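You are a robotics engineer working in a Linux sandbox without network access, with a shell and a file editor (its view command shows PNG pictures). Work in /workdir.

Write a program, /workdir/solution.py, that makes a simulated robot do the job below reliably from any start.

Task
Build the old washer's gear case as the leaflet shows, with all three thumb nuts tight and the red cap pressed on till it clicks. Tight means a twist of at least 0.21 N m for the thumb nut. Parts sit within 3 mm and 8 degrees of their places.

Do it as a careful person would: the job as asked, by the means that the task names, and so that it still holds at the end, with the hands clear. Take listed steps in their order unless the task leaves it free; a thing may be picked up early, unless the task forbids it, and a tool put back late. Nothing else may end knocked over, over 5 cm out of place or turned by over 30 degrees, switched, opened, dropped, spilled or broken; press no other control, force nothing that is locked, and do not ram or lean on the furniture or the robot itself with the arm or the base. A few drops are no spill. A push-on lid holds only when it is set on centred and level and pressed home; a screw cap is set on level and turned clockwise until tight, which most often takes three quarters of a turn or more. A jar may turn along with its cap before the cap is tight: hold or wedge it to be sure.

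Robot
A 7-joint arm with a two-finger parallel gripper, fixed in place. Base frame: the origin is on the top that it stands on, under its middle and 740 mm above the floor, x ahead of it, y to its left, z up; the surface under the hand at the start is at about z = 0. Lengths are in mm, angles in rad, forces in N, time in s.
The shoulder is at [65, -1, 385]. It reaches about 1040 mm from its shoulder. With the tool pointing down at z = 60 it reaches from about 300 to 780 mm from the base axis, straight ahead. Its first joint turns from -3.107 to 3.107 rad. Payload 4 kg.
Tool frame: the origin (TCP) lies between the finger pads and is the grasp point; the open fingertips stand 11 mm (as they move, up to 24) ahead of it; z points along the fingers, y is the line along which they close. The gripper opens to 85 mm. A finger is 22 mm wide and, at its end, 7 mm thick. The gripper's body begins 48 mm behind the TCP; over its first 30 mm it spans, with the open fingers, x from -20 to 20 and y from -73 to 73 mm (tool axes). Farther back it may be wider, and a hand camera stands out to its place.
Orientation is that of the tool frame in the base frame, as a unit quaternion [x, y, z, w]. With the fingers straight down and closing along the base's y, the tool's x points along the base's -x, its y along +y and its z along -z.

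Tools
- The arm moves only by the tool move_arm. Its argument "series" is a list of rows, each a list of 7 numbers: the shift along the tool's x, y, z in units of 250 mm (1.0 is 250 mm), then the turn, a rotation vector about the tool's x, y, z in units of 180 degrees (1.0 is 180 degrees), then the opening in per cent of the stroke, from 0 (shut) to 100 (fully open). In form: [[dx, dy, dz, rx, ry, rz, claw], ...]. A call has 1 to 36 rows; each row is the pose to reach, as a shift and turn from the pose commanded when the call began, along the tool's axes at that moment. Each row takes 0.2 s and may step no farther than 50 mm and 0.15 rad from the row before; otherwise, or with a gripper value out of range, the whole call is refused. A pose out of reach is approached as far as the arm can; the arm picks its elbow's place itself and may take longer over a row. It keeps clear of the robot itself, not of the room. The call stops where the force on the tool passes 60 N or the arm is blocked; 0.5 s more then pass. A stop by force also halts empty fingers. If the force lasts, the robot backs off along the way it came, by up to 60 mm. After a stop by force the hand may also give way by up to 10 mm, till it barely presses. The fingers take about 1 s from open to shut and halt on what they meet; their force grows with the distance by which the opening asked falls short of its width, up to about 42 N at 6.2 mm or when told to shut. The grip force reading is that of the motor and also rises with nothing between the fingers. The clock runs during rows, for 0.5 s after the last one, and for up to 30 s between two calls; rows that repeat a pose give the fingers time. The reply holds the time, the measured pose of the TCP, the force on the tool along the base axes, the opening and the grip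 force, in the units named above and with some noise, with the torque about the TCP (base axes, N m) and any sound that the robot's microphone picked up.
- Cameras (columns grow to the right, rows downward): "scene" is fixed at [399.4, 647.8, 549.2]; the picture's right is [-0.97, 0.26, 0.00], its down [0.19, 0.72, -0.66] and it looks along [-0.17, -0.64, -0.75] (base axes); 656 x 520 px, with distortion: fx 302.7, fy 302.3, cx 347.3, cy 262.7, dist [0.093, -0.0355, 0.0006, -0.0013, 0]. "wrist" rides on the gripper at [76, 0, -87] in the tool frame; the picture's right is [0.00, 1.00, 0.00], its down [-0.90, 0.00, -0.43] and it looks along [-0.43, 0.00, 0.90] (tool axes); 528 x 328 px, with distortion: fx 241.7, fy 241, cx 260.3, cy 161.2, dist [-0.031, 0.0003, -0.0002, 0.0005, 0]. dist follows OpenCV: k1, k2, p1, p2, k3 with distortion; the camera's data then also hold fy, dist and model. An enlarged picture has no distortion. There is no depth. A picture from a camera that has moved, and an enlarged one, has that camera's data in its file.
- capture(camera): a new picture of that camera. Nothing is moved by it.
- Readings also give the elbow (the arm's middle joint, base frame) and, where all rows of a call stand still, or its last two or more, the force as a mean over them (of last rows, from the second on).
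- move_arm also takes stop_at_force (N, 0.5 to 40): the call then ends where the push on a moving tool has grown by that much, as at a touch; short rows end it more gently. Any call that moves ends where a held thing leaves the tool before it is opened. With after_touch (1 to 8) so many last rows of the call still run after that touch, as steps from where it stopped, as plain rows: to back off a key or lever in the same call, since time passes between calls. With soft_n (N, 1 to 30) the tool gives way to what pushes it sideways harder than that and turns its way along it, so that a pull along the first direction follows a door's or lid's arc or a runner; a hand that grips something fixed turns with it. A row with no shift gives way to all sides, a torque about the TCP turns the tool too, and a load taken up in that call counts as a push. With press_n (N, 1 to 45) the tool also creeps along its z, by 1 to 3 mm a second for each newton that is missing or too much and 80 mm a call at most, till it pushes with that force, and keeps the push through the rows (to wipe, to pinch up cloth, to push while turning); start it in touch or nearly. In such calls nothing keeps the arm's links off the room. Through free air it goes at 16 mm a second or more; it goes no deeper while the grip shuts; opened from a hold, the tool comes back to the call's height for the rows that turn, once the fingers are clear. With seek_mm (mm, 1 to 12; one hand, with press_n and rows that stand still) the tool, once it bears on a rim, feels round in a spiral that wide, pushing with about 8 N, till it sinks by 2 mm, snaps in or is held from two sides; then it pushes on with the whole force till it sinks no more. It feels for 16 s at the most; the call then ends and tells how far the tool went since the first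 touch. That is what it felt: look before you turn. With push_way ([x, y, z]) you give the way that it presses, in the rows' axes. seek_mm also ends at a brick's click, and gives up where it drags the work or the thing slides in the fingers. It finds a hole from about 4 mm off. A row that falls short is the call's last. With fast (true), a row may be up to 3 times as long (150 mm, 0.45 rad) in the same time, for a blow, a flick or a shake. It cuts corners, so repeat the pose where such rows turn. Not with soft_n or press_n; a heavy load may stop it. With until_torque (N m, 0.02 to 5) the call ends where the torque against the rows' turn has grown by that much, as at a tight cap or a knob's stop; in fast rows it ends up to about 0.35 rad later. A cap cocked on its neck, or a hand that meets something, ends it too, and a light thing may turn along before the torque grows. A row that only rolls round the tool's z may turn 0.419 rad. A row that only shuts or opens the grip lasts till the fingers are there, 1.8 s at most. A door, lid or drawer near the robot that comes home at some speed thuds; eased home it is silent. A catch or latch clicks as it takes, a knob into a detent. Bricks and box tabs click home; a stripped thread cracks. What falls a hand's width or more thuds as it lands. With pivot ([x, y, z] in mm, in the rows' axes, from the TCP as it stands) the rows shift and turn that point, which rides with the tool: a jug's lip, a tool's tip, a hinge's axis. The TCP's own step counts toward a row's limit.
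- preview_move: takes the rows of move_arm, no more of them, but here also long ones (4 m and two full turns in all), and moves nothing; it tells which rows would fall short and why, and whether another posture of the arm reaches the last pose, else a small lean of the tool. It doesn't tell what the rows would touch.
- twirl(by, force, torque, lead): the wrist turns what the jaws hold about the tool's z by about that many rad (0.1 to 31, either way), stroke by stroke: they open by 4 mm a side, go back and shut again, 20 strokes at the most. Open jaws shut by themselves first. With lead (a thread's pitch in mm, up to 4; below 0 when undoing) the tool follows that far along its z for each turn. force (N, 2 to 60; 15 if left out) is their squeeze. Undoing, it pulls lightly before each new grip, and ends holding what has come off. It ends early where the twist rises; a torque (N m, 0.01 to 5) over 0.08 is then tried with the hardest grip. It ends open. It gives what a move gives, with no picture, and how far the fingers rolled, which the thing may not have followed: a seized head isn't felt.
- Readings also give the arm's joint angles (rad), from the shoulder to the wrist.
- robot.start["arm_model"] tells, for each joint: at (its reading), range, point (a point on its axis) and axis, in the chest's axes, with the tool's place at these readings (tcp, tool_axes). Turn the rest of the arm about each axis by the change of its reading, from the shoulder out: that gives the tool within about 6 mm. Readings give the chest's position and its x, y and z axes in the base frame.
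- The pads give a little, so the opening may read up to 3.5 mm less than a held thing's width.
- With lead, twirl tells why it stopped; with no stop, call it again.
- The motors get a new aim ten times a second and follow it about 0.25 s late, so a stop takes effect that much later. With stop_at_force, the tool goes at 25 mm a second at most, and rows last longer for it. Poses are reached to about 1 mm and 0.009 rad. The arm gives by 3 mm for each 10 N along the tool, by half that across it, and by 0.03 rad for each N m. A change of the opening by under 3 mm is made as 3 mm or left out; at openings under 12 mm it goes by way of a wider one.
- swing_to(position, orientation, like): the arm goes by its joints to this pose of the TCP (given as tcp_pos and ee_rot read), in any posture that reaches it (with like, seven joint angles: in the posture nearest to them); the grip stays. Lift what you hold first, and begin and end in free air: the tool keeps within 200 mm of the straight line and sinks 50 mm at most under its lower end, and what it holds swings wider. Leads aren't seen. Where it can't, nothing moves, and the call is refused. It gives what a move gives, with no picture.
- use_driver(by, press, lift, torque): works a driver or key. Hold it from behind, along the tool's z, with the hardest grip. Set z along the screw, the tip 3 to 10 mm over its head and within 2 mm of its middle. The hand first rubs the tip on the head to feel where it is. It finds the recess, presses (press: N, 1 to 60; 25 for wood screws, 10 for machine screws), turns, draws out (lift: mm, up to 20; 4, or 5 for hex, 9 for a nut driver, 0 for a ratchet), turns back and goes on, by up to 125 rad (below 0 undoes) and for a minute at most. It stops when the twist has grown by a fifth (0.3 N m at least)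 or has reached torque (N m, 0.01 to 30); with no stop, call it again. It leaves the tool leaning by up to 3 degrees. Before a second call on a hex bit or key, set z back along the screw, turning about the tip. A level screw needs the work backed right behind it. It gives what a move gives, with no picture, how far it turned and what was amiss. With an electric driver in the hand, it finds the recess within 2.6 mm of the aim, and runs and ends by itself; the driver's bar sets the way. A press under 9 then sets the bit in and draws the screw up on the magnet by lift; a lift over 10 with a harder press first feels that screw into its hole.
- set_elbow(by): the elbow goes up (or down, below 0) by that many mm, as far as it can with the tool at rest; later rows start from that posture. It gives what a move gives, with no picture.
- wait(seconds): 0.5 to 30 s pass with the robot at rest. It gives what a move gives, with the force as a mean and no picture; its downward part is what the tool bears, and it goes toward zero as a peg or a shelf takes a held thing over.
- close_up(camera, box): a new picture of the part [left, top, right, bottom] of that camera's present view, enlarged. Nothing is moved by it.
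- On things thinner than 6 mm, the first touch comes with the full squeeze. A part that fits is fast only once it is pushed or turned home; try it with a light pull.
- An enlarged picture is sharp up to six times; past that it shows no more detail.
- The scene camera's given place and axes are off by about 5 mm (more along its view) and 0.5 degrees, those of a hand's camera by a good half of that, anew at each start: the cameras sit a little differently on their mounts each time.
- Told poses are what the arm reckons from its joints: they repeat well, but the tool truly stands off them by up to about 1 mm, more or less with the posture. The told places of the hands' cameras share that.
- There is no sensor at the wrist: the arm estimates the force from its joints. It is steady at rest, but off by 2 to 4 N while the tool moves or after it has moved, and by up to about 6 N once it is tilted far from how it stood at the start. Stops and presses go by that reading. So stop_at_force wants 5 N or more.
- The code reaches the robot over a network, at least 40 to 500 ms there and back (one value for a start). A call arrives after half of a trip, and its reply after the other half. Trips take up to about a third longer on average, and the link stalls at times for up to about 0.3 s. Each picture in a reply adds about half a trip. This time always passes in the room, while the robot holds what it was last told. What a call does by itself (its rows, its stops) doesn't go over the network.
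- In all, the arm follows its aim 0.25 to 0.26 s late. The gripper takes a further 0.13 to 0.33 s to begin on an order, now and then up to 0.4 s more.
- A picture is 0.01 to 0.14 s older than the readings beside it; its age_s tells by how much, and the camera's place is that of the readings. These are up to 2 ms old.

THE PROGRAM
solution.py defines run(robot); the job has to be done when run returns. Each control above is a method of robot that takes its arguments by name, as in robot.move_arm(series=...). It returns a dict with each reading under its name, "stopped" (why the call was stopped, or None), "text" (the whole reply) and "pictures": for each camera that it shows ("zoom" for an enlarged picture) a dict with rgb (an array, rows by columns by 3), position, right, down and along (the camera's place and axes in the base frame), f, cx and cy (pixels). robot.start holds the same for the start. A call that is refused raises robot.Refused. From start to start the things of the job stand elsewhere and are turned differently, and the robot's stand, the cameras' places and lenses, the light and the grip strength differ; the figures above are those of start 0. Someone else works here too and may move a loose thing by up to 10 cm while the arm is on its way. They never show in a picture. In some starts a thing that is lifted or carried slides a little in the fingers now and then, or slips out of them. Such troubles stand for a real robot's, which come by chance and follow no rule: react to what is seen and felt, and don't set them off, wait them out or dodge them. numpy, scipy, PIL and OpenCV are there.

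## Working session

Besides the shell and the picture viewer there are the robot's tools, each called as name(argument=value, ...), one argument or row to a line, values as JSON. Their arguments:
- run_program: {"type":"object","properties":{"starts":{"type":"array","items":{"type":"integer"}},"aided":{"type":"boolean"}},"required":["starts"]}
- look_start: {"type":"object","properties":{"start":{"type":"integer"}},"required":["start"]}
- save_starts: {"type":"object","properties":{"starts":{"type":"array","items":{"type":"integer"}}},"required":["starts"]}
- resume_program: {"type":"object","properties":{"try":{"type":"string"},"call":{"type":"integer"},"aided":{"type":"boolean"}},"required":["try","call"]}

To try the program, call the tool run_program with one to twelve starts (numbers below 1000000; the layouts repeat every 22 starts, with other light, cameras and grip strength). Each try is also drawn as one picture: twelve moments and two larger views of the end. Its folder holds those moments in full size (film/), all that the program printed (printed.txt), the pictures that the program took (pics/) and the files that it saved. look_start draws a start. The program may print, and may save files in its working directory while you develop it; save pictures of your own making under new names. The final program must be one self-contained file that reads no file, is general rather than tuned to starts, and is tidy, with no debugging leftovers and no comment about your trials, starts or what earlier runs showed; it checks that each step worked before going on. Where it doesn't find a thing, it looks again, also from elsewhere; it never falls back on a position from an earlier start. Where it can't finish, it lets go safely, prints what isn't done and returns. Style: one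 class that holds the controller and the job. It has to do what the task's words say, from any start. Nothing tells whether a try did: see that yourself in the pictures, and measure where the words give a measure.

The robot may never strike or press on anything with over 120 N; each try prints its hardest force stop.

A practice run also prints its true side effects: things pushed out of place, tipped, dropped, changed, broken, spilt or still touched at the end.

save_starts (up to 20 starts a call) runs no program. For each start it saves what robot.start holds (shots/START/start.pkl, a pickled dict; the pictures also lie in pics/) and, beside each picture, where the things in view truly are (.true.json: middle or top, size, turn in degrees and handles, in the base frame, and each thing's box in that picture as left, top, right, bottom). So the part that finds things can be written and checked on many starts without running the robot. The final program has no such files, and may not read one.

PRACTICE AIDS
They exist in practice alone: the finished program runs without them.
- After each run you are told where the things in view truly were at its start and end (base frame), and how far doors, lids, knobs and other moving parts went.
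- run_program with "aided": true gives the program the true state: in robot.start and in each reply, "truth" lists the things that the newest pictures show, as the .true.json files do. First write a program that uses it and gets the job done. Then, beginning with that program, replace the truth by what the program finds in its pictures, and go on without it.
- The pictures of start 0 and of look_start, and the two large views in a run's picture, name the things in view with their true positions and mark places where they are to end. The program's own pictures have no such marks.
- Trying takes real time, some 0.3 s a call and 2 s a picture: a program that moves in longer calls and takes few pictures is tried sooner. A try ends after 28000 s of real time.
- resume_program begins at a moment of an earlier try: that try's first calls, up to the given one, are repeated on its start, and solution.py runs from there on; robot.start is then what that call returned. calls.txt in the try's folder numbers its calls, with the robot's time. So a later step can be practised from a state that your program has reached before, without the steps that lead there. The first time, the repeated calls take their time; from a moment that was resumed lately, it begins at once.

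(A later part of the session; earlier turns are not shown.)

```bash
cd /workdir; ls; ls dev | head -80; wc -l dev/main.py; tail -60 runs/035_start11018/log.txt | cut -c1-220
```

```text
dev
pics
runs
shots
solution.py
start0
__pycache__
base.py
brief.sh
cals.pk
ev.sh
hooks.py
lg.sh
lt.sh
lying.pk
main.py
main_v1.py
main_v2.py
main_v3.py
main_v4.py
main_v5.py
main_v6.py
main_v7.py
main_v8.py
main_v9.py
mk.sh
mont.py
nut.py
prof.py
prof2.py
prof3.py
t1.py
t10.py
t11.py
t12.py
t13.py
t14.py
t15.py
t16.py
t17.py
t18.py
t19.py
t2.py
t20.py
t21.py
t22.py
t23.py
t24.py
t25.py
t26.py
t27.py
t28.py
t3.py
t4.py
t5.py
t6.py
t7.py
t8.py
t9.py
topng.py
vis.py
vs.py
x_cam.py
x_drop.py
x_drop2.py
x_drop3.py
x_lean.py
x_mid.py
x_neg.py
x_nut.py
x_sun.py
x_unt.py
x_wig.py
1614 dev/main.py
#26 t=57 r=3 move_arm[2] withdraw<_bld3  p=[159.2, 315.0, 96.1] F=[0.0, 0.5, -3.7] T=[-0.14, -0.04, 0.04] gap=38.1 gf=42.6 j7=-0.47 
#27 t=59 r=3 move_arm[6] untwist<_bld3  p=[159.9, 313.3, 360.6] F=[-0.3, 0.2, -3.4] T=[0.03, 0.04, -0.13] gap=38.1 gf=42.8 j7=0.13 
#28 t=60 r=1 swing_to[0] swing<untwist {'position': [160.01596893523592, 314.24079626603054, 360.99946768974684], 'like': [0.494, 0.19168450162434467, -0.8880610169897412, 1.8776239993887611, 0.16099897382489015, 1.14800
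#29 t=62 r=4 swing_to[0] swing<untwist {'position': [251.5825639156702, 344.38323924547, 361.0016097533471], 'like': [0.6811427130494345, 0.2959583528290251, -0.44382710982532586, 1.6929442939999175, 0.08052851204877617,
#30 t=64 r=4 swing_to[0] swing<untwist {'position': [356.00000014709445, 352.00000018400914, 360.99999999906834], 'like': [0.868285426098869, 0.3969734092420423, -2.6030416776475453e-05, 1.5055975996254705, -6.3667797915
  -> untwist None
CAM [399.7 647.6 549.3]
#31 t=64 r=3 swing_to[0] swing<_bld3 {'position': [317.85913659285234, 352.7634728713424, 360.99956793125597], 'like': [0.785, 0.3605336557437823, -0.1820300263109525, 1.5706844885287377, 0.03498987883804971, 1.223002191
#32 t=66 r=3 swing_to[0] swing<_bld3 {'position': [271.1518603677061, 497.16890156596, 361.05177026187084], 'like': [0.7258333333333333, 0.4123179829304608, -0.2740536972299288, 1.6501068115525501, -0.4417549608081199, 0
#33 t=69 r=3 swing_to[0] swing<_bld3 {'position': [311.2679260200419, 571.6880574256814, 361.1100138750578], 'like': [0.6666666677155847, 0.48887718939787306, -0.35188719999603174, 1.750831993078907, -0.9209548650815993,
#34 t=71 r=3 swing_to[0] swing<_bld3 {'position': [401.95067074413674, 564.9279148445713, 361.12267148970466], 'like': [0.6075, 0.5105086730204611, -0.45402023724543855, 1.8080150230604555, -1.436772649935787, 0.01018714
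#35 t=73 r=3 swing_to[0] swing<_bld3 {'position': [445.37754874627024, 489.6789930696701, 361.09939740761416], 'like': [0.5483333333333333, 0.4588276215556726, -0.5755195055531076, 1.807668644207953, -1.9474953031830389,
#36 t=75 r=3 swing_to[0] swing<_bld3 {'position': [390.378792069852, 402.4154576713871, 361.0515530648207], 'like': [0.4891666661750633, 0.36379469768033884, -0.6956357675033283, 1.7775956795906163, -2.430188403454197, -
#37 t=78 r=3 swing_to[0] swing<_bld3 {'position': [241.44219582062297, 325.07076164381175, 361.0058624227328], 'like': [0.43, 0.29440371805054794, -0.8090162352191865, 1.764154796260214, -2.9100158495089543, -1.180002945
Q twisted [0.4, 0.3, -0.86, 1.76, -2.89, -1.18, 2.06] [241.0, 325.0, 361.0]
#38 t=78 r=1 move_arm[1] untwist<_bld3  p=[241.2, 325.2, 361.0] F=[1.9, -0.2, -0.5] T=[0.13, 0.38, -0.03] gap=0.0 gf=35.0 j7=2.06 
#39 t=79 r=1 swing_to[0] swing<untwist {'position': [241.43164477122977, 325.30577559980304, 360.9995946818406], 'like': [0.401, 0.3067020386286344, -0.8550734741861454, 1.7627136953962812, -2.8889984692054873, -1.184999
#40 t=82 r=3 swing_to[0] swing<untwist {'position': [397.1361996583862, 405.23903257039757, 361.04601418260245], 'like': [0.4788809043498115, 0.37790012330938594, -0.7033449697454209, 1.7640567050321183, -2.4174031764787
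#41 t=84 r=3 swing_to[0] swing<untwist {'position': [461.2701332106815, 491.4062473460404, 361.0922016292244], 'like': [0.5567618095789799, 0.47538017274842964, -0.5471546332758408, 1.780604004577933, -1.943834133409426,
#42 t=86 r=4 swing_to[0] swing<untwist {'position': [428.0601673191808, 567.8645853891895, 361.1120381150122], 'like': [0.6346427130494345, 0.5293139893175633, -0.3920752334642306, 1.7663548969954461, -1.4433493338738674
#43 t=89 r=4 swing_to[0] swing<untwist {'position': [347.6900796792769, 578.4948937286547, 361.0958842290821], 'like': [0.712523617399246, 0.50982550122413, -0.25446410869547564, 1.6957849635859843, -0.9402123398224838, 
#44 t=91 r=3 swing_to[0] swing<untwist {'position': [314.1924078905164, 504.37984014960387, 361.0417643798328], 'like': [0.7904045217490575, 0.4380740593622743, -0.1342961636524433, 1.5879837871769147, -0.470496989054751
#45 t=93 r=3 swing_to[0] swing<untwist {'position': [356.00000014709445, 352.00000018400914, 360.99999999906834], 'like': [0.868285426098869, 0.3969734092420423, -2.6030416776475453e-05, 1.5055975996254705, -6.3667797915
  -> untwist None
Q plain [0.88, 0.39, 0.02, 1.51, -0.01, 1.24, 0.71] [356.3, 351.5, 361.7, 1.57, 0.0] 0.0
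#46 t=94 r=1 swing_to[0] swing<_bld3 {'position': [356.0927930673007, 351.3405500140791, 361.0013776091402], 'like': [0.881, 0.39458222895694683, 0.024008901560960024, 1.509024737857564, -0.013994819671679648, 1.23700119
#47 t=96 r=2 swing_to[0] swing<_bld3 {'position': [515.7676506191199, 353.06423594928475, 361.0384179569433], 'like': [0.9341666666666667, 0.4474533742157488, 0.11397299028528089, 1.5603403931145274, 0.44542767581939785,
#48 t=98 r=3 swing_to[0] swing<_bld3 {'position': [588.2035234174003, 413.4100036892312, 361.08572320471575], 'like': [0.9873333333333333, 0.5316262776562227, 0.19410857930298334, 1.6347445324207388, 0.9041326129515613, 
#49 t=100 r=3 swing_to[0] swing<_bld3 {'position': [566.9253314423173, 506.6426138291319, 361.0999551562769], 'like': [1.0405, 0.5697740970981297, 0.28915005284512846, 1.6759032060163757, 1.3919713930857474, 0.0167840716
#50 t=103 r=3 swing_to[0] swing<_bld3 {'position': [481.77459063810124, 547.6941411602279, 361.0820744609361], 'like': [1.0936666666666666, 0.5372272768770979, 0.39628065838628956, 1.664927523285408, 1.879577173604487, -
#51 t=105 r=4 swing_to[0] swing<_bld3 {'position': [403.15912618564147, 491.87218920751013, 361.03884251871347], 'like': [1.1468333330103349, 0.4560704785255481, 0.49977102831676873, 1.6232477295681915, 2.341368647826583
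#52 t=107 r=2 swing_to[0] swing<_bld3 {'position': [365.62148583839496, 344.69016716487454, 360.98732876133283], 'like': [1.2, 0.3863173241380114, 0.6017708181181575, 1.5903929511486208, 2.7990206921031127, -1.1996658077
Q twisted [1.22, 0.39, 0.63, 1.59, 2.79, -1.2, -2.2] [366.0, 344.0, 361.0]
#53 t=108 r=1 move_arm[1] untwist<_bld3  p=[365.5, 344.4, 361.7] F=[0.3, -1.7, -0.5] T=[0.12, 0.12, -0.08] gap=0.0 gf=35.5 j7=-2.21 
#54 t=109 r=1 swing_to[0] swing<untwist {'position': [365.14228829860724, 344.98105750588365, 361.0012800323594], 'like': [1.246, 0.37335757764763106, 0.6338044866338213, 1.6149940922371473, 2.8130823111637797, -1.164063
#55 t=111 r=3 swing_to[0] swing<untwist {'position': [400.2616050192945, 490.4855019235747, 361.04727520946625], 'like': [1.1830475710164783, 0.4450254742879249, 0.5223259403478792, 1.6433497418205032, 2.3560183803541084
#56 t=113 r=2 swing_to[0] swing<untwist {'position': [476.66593844497845, 546.4147026878828, 361.087821047045], 'like': [1.1200951420329563, 0.5281478333635578, 0.4087730559774889, 1.6802662258193781, 1.8928875021909537,
#57 t=116 r=3 swing_to[0] swing<untwist {'position': [561.254949420623, 506.2426889389895, 361.1040855378243], 'like': [1.0571427130494344, 0.5632958619231372, 0.2924950052886677, 1.686232968870492, 1.4042955912528954, 0
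#58 t=118 r=4 swing_to[0] swing<untwist {'position': [583.7280002304561, 413.8565179087417, 361.0881423553192], 'like': [0.9941902840659127, 0.5280074826017834, 0.1889054326473942, 1.6399636106675954, 0.9165645772629458,
#59 t=120 r=3 swing_to[0] swing<untwist {'position': [513.3543921441651, 353.86146510407536, 361.03901503621], 'like': [0.9312378550823909, 0.44689250761169824, 0.09970162079144881, 1.5610735448681687, 0.4588787152736180
#60 t=122 r=3 swing_to[0] swing<untwist {'position': [356.00000014709445, 352.00000018400914, 360.99999999906834], 'like': [0.868285426098869, 0.3969734092420423, -2.6030416776475453e-05, 1.5055975996254705, -6.366779791
  -> untwist None
Q plain [0.85, 0.4, -0.03, 1.51, 0.01, 1.24, 0.69] [355.9, 351.8, 361.3, 1.57, 0.0] 0.0
Q ok [0.79, 0.37, -0.13, 1.54, -0.48, 0.83, 0.93] -> [0.74, 0.38, -0.2, 1.54, -0.44, 0.82, 0.9] [330.0, 521.0, 419.0] cam 195
Q ok [0.72, 0.36, -0.27, 1.59, -0.97, 0.43, 1.16] -> [0.69, 0.36, -0.31, 1.58, -0.93, 0.42, 1.13] [357.0, 608.0, 510.0] cam 70
Q ok [0.65, 0.34, -0.4, 1.63, -1.45, 0.02, 1.39] -> [0.66, 0.34, -0.39, 1.63, -1.28, 0.02, 1.22] [436.0, 598.0, 558.0] cam 62
Q ok [0.57, 0.32, -0.54, 1.67, -1.94, -0.37, 1.62] -> [0.55, 0.32, -0.57, 1.67, -1.93, -0.38, 1.62] [474.0, 522.0, 514.0] cam 150
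Q ok [0.65, 0.34, -0.4, 1.63, -1.45, 0.02, 1.39] -> [0.64, 0.34, -0.42, 1.63, -1.48, 0.01, 1.43] [436.0, 598.0, 557.0] cam 62
Q ok [0.57, 0.32, -0.54, 1.67, -1.94, -0.37, 1.62] -> [0.55, 0.32, -0.57, 1.67, -1.94, -0.38, 1.62] [475.0, 522.0, 514.0] cam 150
REFUSED move_arm row 1 steps farther than a row can; nothing moved {'series': [[-0.12444718951504091, 0.042536079536934494, 0.07876845154905072, -0.04786402832789374, 2.629754825852461e-17, -0.07562093309102809, 0.0], [-
#61 t=137 r=2 swing_to[0] swing<untwist {'position': [471.79855839584616, 501.7688943973536, 414.36113779324336], 'like': [0.55, 0.4187501693026884, -0.5530782327352797, 1.7409741773396434, -1.9487550023771605, -0.392289
#62 t=140 r=3 swing_to[0] swing<untwist {'position': [433.6889749666121, 564.8224694637354, 361.11746563343434], 'like': [0.6295713565247173, 0.5293628968158269, -0.3884793844450174, 1.7652267803690578, -1.45093136601768
#63 t=142 r=4 swing_to[0] swing<untwist {'position': [351.36005484089145, 577.3465565078131, 361.10002159900915], 'like': [0.7091427130494345, 0.5102914868270084, -0.25176720064670116, 1.6952820148562833, -0.944230780088
#64 t=144 r=3 swing_to[0] swing<untwist {'position': [315.47950481968417, 504.0417140227783, 361.0442223725815], 'like': [0.7887140695741518, 0.43841891828587776, -0.13306490101848004, 1.587764438587746, -0.4723180686091
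#65 t=146 r=3 swing_to[0] swing<untwist {'position': [356.00000014709445, 352.00000018400914, 360.99999999906834], 'like': [0.868285426098869, 0.3969734092420423, -2.6030416776475453e-05, 1.5055975996254705, -6.366779791
  -> untwist None
Q plain [0.87, 0.39, 0.01, 1.51, -0.0, 1.24, 0.71] [355.8, 351.9, 361.7, 1.57, 0.0] 0.0
#66 t=147 r=1 move_arm[1] grip<regroup  p=[355.8, 352.2, 361.3] F=[0.3, 1.9, -2.1] T=[-0.45, 0.23, 0.01] gap=0.0 gf=35.1 j7=0.71 
#67 t=148 r=1 move_arm[1] finish<run  p=[355.8, 352.2, 361.3] F=[0.3, 1.9, -2.1] T=[-0.44, 0.24, 0.0] gap=0.0 gf=34.7 j7=0.71 
== end at call 67 t=148 real=239
```

```bash
cd /workdir; sed -n 1,520p dev/main.py
```

```text
"""Assemble the washer's gear case as its leaflet shows.

Every part is a turned shape with a known half section.  The program finds the parts by
fitting the edges of those shapes to the wrist camera's pictures, measures each part again
in the hand beside the pin that it goes on, feels it home and checks it in a last picture.
Lengths are in mm, angles in rad; a pose is a 4 x 4 matrix in the robot's base frame, and a
part's own frame has its origin in the middle of its foot and z up its axis.
"""
from collections import namedtuple
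from contextlib import suppress
from functools import cache
from itertools import islice, product
from types import SimpleNamespace

import cv2
import numpy as np
from scipy.ndimage import maximum_filter
from scipy.optimize import least_squares
from scipy.spatial.transform import Rotation

# Colours as the least and the most of (log red/green, log blue/green, log relative brightness).
GREY = (-.1, -.25, -9), (.24, .15, 9)
DARK = (-.1, -.25, -9), (.24, .15, .25)
STEEL = (-.1, -.25, -.35), (.24, .15, 9)
CREAM = (-.1, -.33, 0), (.24, .15, 9)
RED = (.45, -.4, -9), (9, .3, 9)
BLUE = (-9, .2, -9), (-.1, 9, 9)
BRASS = (0, -9, -9), (.9, -.4, 9)
GREEN = (-.6, -.45, -9), (-.06, -.01, 9)

# section: corners (radius, height, how crisp that edge looks); width and depth: of the grip.
Kind = namedtuple('Kind', 'section colour width depth', defaults=(GREY, 0, 0))
KINDS = {
    'bearing': Kind([(6.2, 0, 0), (13, 0, 0), (13, 9.3, .5), (12.4, 10, 1), (7.2, 10, 1),
                     (6.2, 9, .5)], STEEL, 26, 8),
    'bush': Kind([(5, 0, 0), (10, 0, .3), (10, 9.3, .5), (9.4, 10, .5), (7, 10, .3),
                  (7, 34.8, .5), (6, 36, 1), (4.2, 36, 1)], BRASS, 14, 18),
    'planet': Kind([(7.8, 0, 0), (16.8, 0, .2), (16.2, 16, .3), (11, 16, 0), (11, 25.3, .3),
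                    (10.5, 26, .6), (7.2, 26, 1)], CREAM, 22, 8.5),
    'sun': Kind([(0, 0, 0), (14.7, 0, .1), (13.95, 16, .6), (6, 16, .3), (6, 83.4, 1),
                 (4.6, 85, 1), (0, 85, 0)], GREY, 12, 28),
    'ring': Kind([(48.5, 0, 0), (58, 0, .3), (58, 37, .5), (56.9, 38, 1), (49.8, 38, 1),
                  (48.5, 36.7, 0)], DARK, 10.4, 6.5),
    'cover': Kind([(6.2, 0, 0), (60, 0, 0), (60, 4, .3), (59, 5, 1), (19, 5, .3), (19, 20, .5),
                   (18, 21, 1), (6.2, 21, 1)], GREY, 38, 11),
    'nut': Kind([(4.5, 0, 0), (9, 0, 0), (9, 5, 0), (14.1, 5, 0), (14.1, 15, .2), (13.4, 16, 1),
                 (4.5, 16, 1)], DARK, 28, 11),
    'seal': Kind([(6.2, 0, 0), (15, 0, .5), (15, 9, 1), (14.45, 10, .5), (7.25, 10, .5),
                  (6.2, 8.7, 1)], BLUE, 30, 8),
    'pulley': Kind([(6.2, 0, 0), (27.8, 0, .3), (27.8, 15.5, .3), (27.5, 16, 1), (7.4, 16, 1),
                    (6.2, 15, .5)], GREY, 56, 13),
    'cap': Kind([(6.8, 0, 0), (11, 0, 0), (11, .8, .5), (11, 14, 1), (9, 16, 1), (0, 16, 0)],
                RED, 22, 12),
    'base': Kind([(0, 0, 0), (82, 0, .3), (82, 13, .5), (80.9, 14, 1), (62.5, 14, 0),
                  (62.5, 18, .5), (58.5, 18, .5), (58.5, 14, .5), (0, 14, 0)]),
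    'post': Kind([(0, 0, 0), (6, 0, 0), (6, 19.8, .4), (4.85, 21, 1), (0, 21, 0)]),
    'pin': Kind([(0, 0, 0), (4, 0, 0), (4, 34, .4), (3.08, 35, 1), (0, 35, 0)]),
    'stud': Kind([(0, 0, 0), (4, 0, 0), (4, 59, .4), (3.08, 60, 1), (0, 60, 0)]),
    'pin tip': Kind([(0, 0, 0), (4, 0, 0), (4, 5, .4), (3.08, 6, 1), (0, 6, 0)]),
    'post tip': Kind([(0, 0, 0), (6, 0, 0), (6, 4.8, .4), (4.85, 6, 1), (0, 6, 0)]),
    'bush tip': Kind([(4.2, 0, 0), (7, 0, 0), (7, 4.8, .5), (6, 6, 1), (4.2, 6, 1)]),
    'sun tip': Kind([(0, 0, 0), (6, 0, 0), (6, 4.4, .7), (4.6, 6, 1), (0, 6, 0)]),
}
PARTS = [name for name, kind in KINDS.items() if kind.width]
COUNTS = dict.fromkeys(PARTS, 1) | {'bearing': 2, 'bush': 4, 'planet': 4, 'nut': 3}
PRESS_FITS = 'bearing', 'seal', 'cap'
SLACK = {'ring': 2, 'nut': 13}       # how high over its seat a part may be left unpressed
TIPS = {'pin': 'pin tip', 'stud': 'pin tip', 'post': 'post tip', 'bush': 'bush tip',
        'sun': 'sun tip'}
PLATE = 14                   # height of the base's plate, on which post, pins and studs stand
PIN_CIRCLE, STUD_CIRCLE = 31.5, 71
GEAR = 16                    # height of the teeth of sun and planets
EAR_RIMS, EAR_TOP = (4.9, 12.4), 5
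RING_WALL = 53.25            # radius of the middle of the ring gear's wall
PITCH = 1.25                 # of the studs' thread
TIGHT = .21                  # N m
STROKE = 85                  # the gripper's widest opening
LEANS = -.63, 1.08           # how far the hand can lean before camera or wrist meet the mat
NUDGES = (0, 0), (0, 0), (1.3, 0), (-1.3, 0), (0, 1.2), (0, -1.2), (2.5, 0), (-2.5, 0)
ASPECTS = 0., .5, -.5        # how the hand is turned in the first, second and third search
UP = np.array([0., 0, 1])
STILL = np.zeros((1, 3))

Thing = namedtuple('Thing', 'name pose likeness', defaults=(1.,))


class Setback(Exception):
    """A step did not work out; it can be tried again."""


def frame(origin=(0, 0, 0), turn=(0, 0, 0)):
    """The pose with this origin, turned by this rotation vector."""
    pose = np.eye(4)
    pose[:3, :3], pose[:3, 3] = Rotation.from_rotvec(turn).as_matrix(), origin
    return pose


def apply(pose, points):
    return np.asarray(points, float) @ pose[:3, :3].T + pose[:3, 3]


def turned(pose, turn, about):
    """The pose after a turn about a point of the base frame."""
    return frame(about, turn) @ frame(-np.asarray(about)) @ pose


def tool_pose(stance):
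    """The tool's pose for (x, y, z, yaw, lean); yaw and lean point to the camera's side."""
    down = frame(stance[:3], UP * stance[3]) @ frame(turn=(np.pi, 0, 0))
    return down @ frame(turn=(0, stance[4], 0))


def wrapped(angle, about=0., period=2 * np.pi):
    return about + (angle - about + period / 2) % period - period / 2


def level(angle):
    """Level unit vectors at these compass angles."""
    return np.stack([np.cos(angle), np.sin(angle), 0 * angle], -1)


def spaced(count, start=0.):
    return start + np.arange(count) * 2 * np.pi / count


def square(span, step):
    """Level shifts on a square grid."""
    ticks = np.arange(-round(span / step), round(span / step) + 1) * step
    return np.stack(np.meshgrid(ticks, ticks, [0.], indexing='ij'), -1)[:, :, 0]


def ears():
    """The middles of the cover's three ears, in its own frame."""
    return STUD_CIRCLE * level(spaced(3)) + UP * EAR_TOP


def height(name):
    return max(corner[1] for corner in KINDS[name].section)


def radius(name):
    return STUD_CIRCLE + 13 if name == 'cover' else max(c[0] for c in KINDS[name].section)


def top(thing):
    return apply(thing.pose, UP * height(thing.name))


def middle(thing):
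    return apply(thing.pose, UP * height(thing.name) / 2)


def is_upright(thing):
    return np.hypot(*thing.pose[:2, 2]) < 1e-6


def is_lying(pose):
    return pose[2, 2] < .8


def over(thing, z):
    """The thing's pose, raised by this much."""
    return frame(UP * z) @ thing.pose


def surface(thing):
    """Points all over a thing, in the base frame."""
    corners = np.array(KINDS[thing.name].section)[:, :2]
    rims = [rim for a, b in zip(corners, corners[1:])
            for rim in np.linspace(a, b, int(np.linalg.norm(b - a) / 8) + 2)[1:]]
    points = [r * level(spaced(int(r) + 10)) + UP * z for r, z in rims]
    if thing.name == 'cover':
        points += [ear + r * level(spaced(20)) for ear in ears() for r in EAR_RIMS]
    return apply(thing.pose, np.vstack(points))


@cache
def core(name, skin, solid):
    """A part's half section less a skin, in cells of 0.1 mm from 2 mm under its foot."""
    corners = [corner[:2] for corner in KINDS[name].section] + [(0, height(name)), (0, 0)] * solid
    cells = (np.array(corners) * 10).round().astype(np.int32) + (0, 20)
    body = cv2.fillPoly(np.zeros((900, 900), np.uint8), [cells], 1)
    return cv2.erode(body, np.ones((round(20 * skin) + 1,) * 2)) > 0


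def within(name, points, skin, solid=False):
    """Which points of a part's own frame lie under its skin; if solid, its bore counts too."""
    cells = np.stack([points[..., 2] + 2, np.hypot(points[..., 0], points[..., 1])]) * 10
    return core(name, skin, solid)[tuple(cells.round().clip(0, 899).astype(int))]


def overlap(one, other):
    """Whether two things would take up the same room; one that is seen well may sit on a peg."""
    solid = one.likeness < .42 or other.name not in ('pin', 'post', 'stud')
    return solid and np.linalg.norm(middle(one) - middle(other)) < 8 or any(
        within(b.name, apply(np.linalg.inv(b.pose), surface(a)), 2.5,
               solid and b.name != 'ring').any() for a, b in ((one, other), (other, one)))


def fits_among(thing, others):
    """Whether a thing can be where it is seen; a large one that is seen well is believed."""
    return (radius(thing.name) > 30 and thing.likeness > .35 and not is_upright(thing)
            or not any(overlap(thing, other) for other in others))


def resting(name, turn, spot):
    """The pose of a part that is turned from upright and rests with its middle over the spot."""
    thing = Thing(name, frame(turn=turn))
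    return frame(spot - np.r_[middle(thing)[:2], surface(thing)[:, 2].min()]) @ thing.pose


def attitudes(name):
    """Turns from upright in which a fallen part may come to rest."""
    if radius(name) > 30:
        tilts = .15, .3, .45, .6, .8
    else:
        tilts = .3, .55, .8, 1.05, 1.3, 1.55
        tilts += {'bush': (1.7, 2, 2.4, 2.8, np.pi), 'sun': (1.7,)}.get(name, ())
        tilts += (1.8, 2.1, 2.35, 2.6, 2.85, np.pi) * (name in ('planet', 'nut', 'cap'))
    density = max(26, .8 * height(name))
    return [0 * UP] + [tilt * way for tilt in tilts
                       for way in level(spaced(int(density * np.sin(tilt)) + 1))]


def waists(name):
    """Heights and widths at which a lying part can be gripped, its widest barrel first."""
    section = KINDS[name].section
    (low, high, r), *slimmer = [
        (low, high, r) for (r, low, _), (r_above, high, _) in zip(section, section[1:])
        if abs(r - r_above) < 1 and high > low + 8]
    return [((low + high) / 2, 2 * r)] + [(z, 2 * r) for low, high, r in slimmer
                                          for z in np.arange(low + 14, max(high - 6, low + 15), 12)]


def fingertip(gap):
    """How far the fingertips stand ahead of the TCP at this opening."""
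    return np.sqrt(57.5 ** 2 - (gap / 2 - 5.7) ** 2) - 33


def clearance(stance, gap, points):
    """How far each point is from the boxes that fill the hand, which has two like halves."""
    side, tip = gap / 2, fingertip(gap)
    boxes = np.array([[(-11, side, tip - 6), (11, side + 7, tip)],
                      [(-11, side, tip - 30), (11, side + 14, tip - 6)],
                      [(-20, side, tip - 42), (20, side + 24, tip - 25)],
                      [(-20, side, -48), (20, min(side + 40, 73), tip - 42)],
                      [(-20, 0, -78), (20, 73, -48)],
                      [(-45, 0, -330), (45, 50, -78)],
                      [(40, 0, -115), (100, 45, -62)]])
    local = apply(np.linalg.inv(tool_pose(stance)), points)[:, None]
    local[..., 1] = abs(local[..., 1])
    return np.linalg.norm(local - local.clip(boxes[:, 0], boxes[:, 1]), axis=2).min(1)


def camera_pose(picture):
    axes = Rotation.from_matrix(np.c_[picture['right'], picture['down'], picture['along']])
    return frame(picture['position'], axes.as_rotvec())


def hues(rgb):
    """A picture in the terms in which the colours above are given."""
    logs = np.log(cv2.GaussianBlur(rgb, (0, 0), .8).astype(np.float32) + 8)
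    brightness = logs.max(2) - np.median(logs.max(2))
    return np.dstack([logs[..., ::2] - logs[..., 1:2], brightness])


def is_colour(values, colour):
    return ((values > colour[0]) & (values < colour[1])).all(-1)


def sample(image, pixels):
    """The image at these pixels (complex: column + i row), for a 2-D array of them."""
    return cv2.remap(image, pixels.real.astype(np.float32), pixels.imag.astype(np.float32),
                     cv2.INTER_LINEAR)


class Builder:
    def __init__(self, robot):
        self.robot = robot
        self.snapped = False         # whether a snap was heard since the last grasp
        self.strained = False        # whether a joint has come to its end
        self.read(robot.start)
        self.adopt_reading()
        self.opening = self.gap
        self.lens = robot.start['pictures']['wrist']
        self.eye = np.linalg.inv(self.tool) @ camera_pose(self.lens)
        self.mount = np.eye(4)       # how the wrist camera sits off its told place
        self.cast = np.zeros(3)      # the hue in which it shows grey
        model = robot.start['arm_model']
        shoulder, elbow, wrist = np.array(model['point'])[1::2]
        self.shoulder = shoulder + robot.start['chest position']
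        self.links = np.linalg.norm(elbow - shoulder), np.linalg.norm(wrist - elbow)
        self.hand_length = np.linalg.norm(wrist - model['tcp'])
        self.floor = 0.              # height of the mat
        self.front = self.goal[3]    # the yaw that keeps the camera on the mat's free side
        self.mat = self.mat_size = None
        self.backdrop = None         # points of a slope behind the mat, where the leaflet stands
        self.aloft = None            # a height at which the hand passes over that slope
        self.built, self.loose = [], []
        self.held = None             # the Thing in the hand, with its pose in the tool's frame
        self.last_seen = None        # where to begin looking for a part that is missing
        self.tried = []              # stances in which the present part was gripped or pushed
        self.offered = False         # whether the present part may have got onto its peg
        self.searches = 0            # searches for it that have failed
        self.fumbles = 0             # grasps in a row that have failed
        self.refuted = []            # places where a close look showed no such part
        self.doubts = []             # what could not be made sure of

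    # ------------------------------------------------------------------ moving

    def read(self, reply):
        self.tool = frame(reply['tcp_pos'], Rotation.from_quat(reply['ee_rot']).as_rotvec())
        self.gap, self.torque = reply['finger_gap'], reply['ft_torque'][2]
        self.elbow, self.joints = reply['elbow'], np.array(reply['joint angles'])
        self.snapped |= 'snap' in reply['text'] or 'click' in reply['text']
        return reply

    def adopt_reading(self):
        """Go on from the measured pose, as the arm does after a stop."""
        azimuth = np.arctan2(self.tool[1, 3], self.tool[0, 3])
        yaw = wrapped(np.arctan2(self.tool[0, 1], -self.tool[1, 1]), azimuth + self.joints[6])
        self.aim = self.tool.copy()
        self.goal = np.r_[self.tool[:3, 3], yaw, np.arctan2(self.tool[2, 0], -self.tool[2, 2])]

    def send(self, rows, **options):
        """Run rows of (shift, turn); True if they ended at the force or torque asked for."""
        series = [[*(np.asarray(shift) / 250).tolist(), *(np.asarray(turn) / np.pi).tolist(),
                   float(np.clip(100 * self.opening / STROKE, 0, 100))] for shift, turn in rows]
        try:
            reply = self.read(self.robot.move_arm(series=series, **options))
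        except self.robot.Refused as refusal:
            self.strained = True
            raise Setback(refusal) from None
        stopped = reply['stopped'] or ''
        if options and 'asked' in stopped:
            return True
        self.strained |= 'out of reach' in reply['text']
        if stopped or 'out of reach' in reply['text']:
            self.adopt_reading()
            raise Setback(stopped or 'a pose was out of reach')
        return False

    def move(self, *stances, step=45., free=True, guard=None):
        """Go through these stances; True if a straight, guarded move met something.

        Rows count from the commanded pose, which is tracked in `aim`; in free air it is
        drawn toward the measured pose, so that what error is left gets smaller.
        """
        path = [self.goal]
        for stance in stances:
            change = stance - path[-1]
            count = max(np.linalg.norm(change[:3]) / step, np.linalg.norm(change[3:]) / .13, 1)
            path += list(np.linspace(path[-1], stance, int(np.ceil(count)) + 1)[1:])
        for first in range(1, len(path), 22):
            piece = path[first:first + 22]
            poses = [np.linalg.inv(self.aim) @ tool_pose(stance) for stance in piece]
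            met = self.send([(pose[:3, 3], Rotation.from_matrix(pose[:3, :3]).as_rotvec())
                             for pose in poses], **({'stop_at_force': guard} if guard else {}))
            way, self.goal = (piece[-1] - self.goal)[:3], piece[-1].copy()
            if met:
                self.goal[:3] -= way * (way @ (self.goal[:3] - self.tool[:3, 3])) / (way @ way)
            self.aim = tool_pose(self.goal)
            if met:
                return True
        if free and not guard:
            error = np.linalg.inv(self.aim) @ self.tool
            self.aim = self.aim @ frame(.5 * error[:3, 3],
                                        .3 * Rotation.from_matrix(error[:3, :3]).as_rotvec())
        return False

    def rise_to(self, z, **options):
        return self.move(np.r_[self.goal[:2], z, self.goal[3:]], **options)

    def grip(self, opening):
        self.opening = opening
        self.send([((0, 0, 0), (0, 0, 0))])

    def touch(self, lowest):
        """Sink till the fingertips rest firmly on something; how high they stand there."""
        for _ in range(3):
            self.rise_to(lowest, step=3, guard=7)
            touched = self.tool[2, 3]
            self.rise_to(touched - 3, free=False)
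            if self.tool[2, 3] > touched - 1.2:
                return self.tool[2, 3] - fingertip(self.opening)
        raise Setback('nothing was felt where it should be')

    def release(self):
        """Take the load off the arm and open the fingers a little."""
        self.rise_to(max(self.tool[2, 3] - 1, self.goal[2]), free=False)
        self.grip(max(self.gap, self.opening) + 6)

    def roll(self, angle, sink=0., **options):
        """Roll the upright hand clockwise from above; True if it ended at the torque asked for."""
        count = int(abs(angle) / .41) + 1
        shares = np.arange(1, count + 1) / count
        met = self.send([(UP * sink * share, UP * angle * share) for share in shares], **options)
        if met:
            self.adopt_reading()
        else:
            self.goal -= 0, 0, sink, angle, 0
            self.aim = self.aim @ frame(UP * sink, UP * angle)
        return met

    def azimuth(self, point):
        return wrapped(np.arctan2(*(point - self.shoulder)[1::-1]), self.front)

    def reaches(self, stance):
        """Whether the arm gets there; leaning far at a slant to the arm turns its wrist over."""
        wrist = apply(tool_pose(stance), (0, 0, -self.hand_length))
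        aside = abs(stance[3] - self.azimuth(stance[:3]))
        far = np.linalg.norm((stance[:3] - self.shoulder)[:2]) > 450
        return (275 < np.linalg.norm(wrist - self.shoulder) < sum(self.links) - 25 and aside < 2.6
                and (stance[4] < .52 or aside < .35 or far and 1.35 < aside < 1.7))

    def righted(self, stance):
        """The stance with the hand as upright as the arm's reach allows a little above it."""
        leans = (lean for lean in np.arange(6) * .07
                 if self.reaches(np.r_[stance[:2], self.floor + 120, stance[3], lean]))
        return np.r_[stance[:4], next(leans, 0)]

    def raise_elbow(self):
        """Bring the elbow back up, away from the room, if it has sunk to one side."""
        line = apply(self.tool, (0, 0, -self.hand_length)) - self.shoulder
        (upper, lower), span = self.links, np.linalg.norm(line)
        along = (upper ** 2 - lower ** 2 + span ** 2) / (2 * span)
        highest = along * line[2] + np.sqrt(max(upper ** 2 - along ** 2, 0)) * np.hypot(*line[:2])
        sunk = self.shoulder[2] + highest / span - self.elbow[2]
        if sunk > 25:
            self.read(self.robot.set_elbow(by=float(sunk)))

    def posed(self, joints):
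        """The tool's pose at these joint angles."""
        model = self.robot.start['arm_model']
        pose = np.r_[np.c_[np.transpose(model['tool_axes']), model['tcp']], [(0, 0, 0, 1)]]
        turns = model['axis'] * (joints - model['at'])[:, None]
        for turn, point in zip(turns[::-1], model['point'][::-1]):
            pose = turned(pose, turn, point)
        return frame(self.robot.start['chest position']) @ pose

    def swing(self, target, z):
        """Go toward these joint angles in short swings, in which the tool keeps near a height."""
        low, high = np.transpose(self.robot.start['arm_model']['range']) + [[.1], [-.1]]
        for near in np.linspace(self.joints, target, int(abs(target - self.joints).max() / .5) + 2):
            wanted = np.clip(z, self.tool[2, 3] - 100, self.tool[2, 3] + 100)
            joints = least_squares(lambda x: np.r_[x - near, (self.posed(x)[2, 3] - wanted) / 20],
                                   near.clip(low, high), bounds=(low, high)).x
            pose = self.posed(joints)
            with suppress(self.robot.Refused):
                self.read(self.robot.swing_to(
                    position=pose[:3, 3].tolist(), like=joints.tolist(),
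                    orientation=Rotation.from_matrix(pose[:3, :3]).as_quat().tolist()))
        self.adopt_reading()

    def untwist(self):
        """Bring the arm high over the mat, with its elbow up and its wrist not turned over."""
        home = tool_pose(np.r_[self.mat[:2, 3], self.aloft, self.front, 0])
        plain = least_squares(
            lambda x: np.r_[((self.posed(x) - home) / (1, 1, 1, 300)).ravel(), x[2], x[4]],
            (self.azimuth(home[:3, 3]), .5, 0, 1.5, 0, 1, 0)).x
        with suppress(Setback):
            self.rise_to(self.aloft)
        for z in (0, -90, 120):
            self.swing(plain, self.aloft + z)
            self.strained = abs(self.joints - plain).max() > .5
            if not self.strained:
                break

    def clear_height(self, stance):
        """The least height of the TCP at which hand and load pass over everything here."""
        below = fingertip(min(self.opening, self.gap)) + 11 * abs(stance[4])
        width = self.gap / 2 + 55 + 200 * (abs(stance[4]) > .4)
        if self.held:
            pose = tool_pose(np.r_[0, 0, 0, stance[3:]]) @ self.held.pose
            load = surface(Thing(self.held.name, pose))
            spread = np.hypot(*load.T[:2]).max()
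            below, width = max(below, .08 * spread - load[:, 2].min()), max(width, spread + 20)
        tops = [middle(thing)[2] + height(thing.name) / 2 * abs(thing.pose[2, 2])
                + radius(thing.name) * np.hypot(*thing.pose[:2, 2])
                for things, doubt in ((self.built, 0), (self.loose, 60)) for thing in things
                if np.linalg.norm(middle(thing)[:2] - stance[:2])
                < width + radius(thing.name) + doubt]
        return max(tops + [self.floor + height('ring')]) + 12 + below

    def withdraw(self):
        """Rise straight out of whatever is near, unless the hand is clear already."""
        if self.goal[2] < self.clear_height(self.goal) - 1:
            self.rise_to(self.clear_height(self.goal))

    def travel(self, stance):
        """Go straight up, across as low as is safe, and stop above or at the stance."""
        corners, leaning = [self.goal, stance], max(abs(self.goal[4]), abs(stance[4])) > .4
        if leaning:
            corners[1:1] = [self.righted(corner) for corner in corners]
        path = np.vstack([
            np.linspace(a, b, 2 + int(max(np.linalg.norm((b - a)[:2]) / 30, abs(b - a)[4] / .13)))
            for a, b in zip(corners, corners[1:])])
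        heights = np.array([self.clear_height(point) for point in path])
        heights[0], heights[-1] = max(heights[0], self.goal[2]), max(heights[-1], stance[2])
        end = np.r_[stance[:2], heights[-1], stance[3:]]
        apart = abs(np.arange(len(path)) - np.arange(len(path))[:, None]).clip(1) - 1
        heights = (heights - 25 * apart).max(1)
        path[:, 2] = np.minimum(np.maximum.accumulate(heights),
                                np.maximum.accumulate(heights[::-1])[::-1])
        path = np.vstack([path, end])
        turning = np.cumsum(abs(np.diff(path[:, 3:], axis=0, prepend=path[:1, 3:])).sum(1))
        legs = turning // (.6 if leaning else 2.4)
        for leg in np.unique(legs):
            self.move(*path[legs == leg])
            if self.joints[5] < -.3 - abs(self.goal[4]):
                self.strained = True
                raise Setback('the wrist has turned over')
            if legs[-1]:
                self.raise_elbow()

    def others(self, thing):
        return [other for other in self.built + self.loose if other is not thing]

    def roomiest(self, choices, skip=None):
        """The cheapest of (cost, gap, one or more stances) choices, crowding included."""
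```

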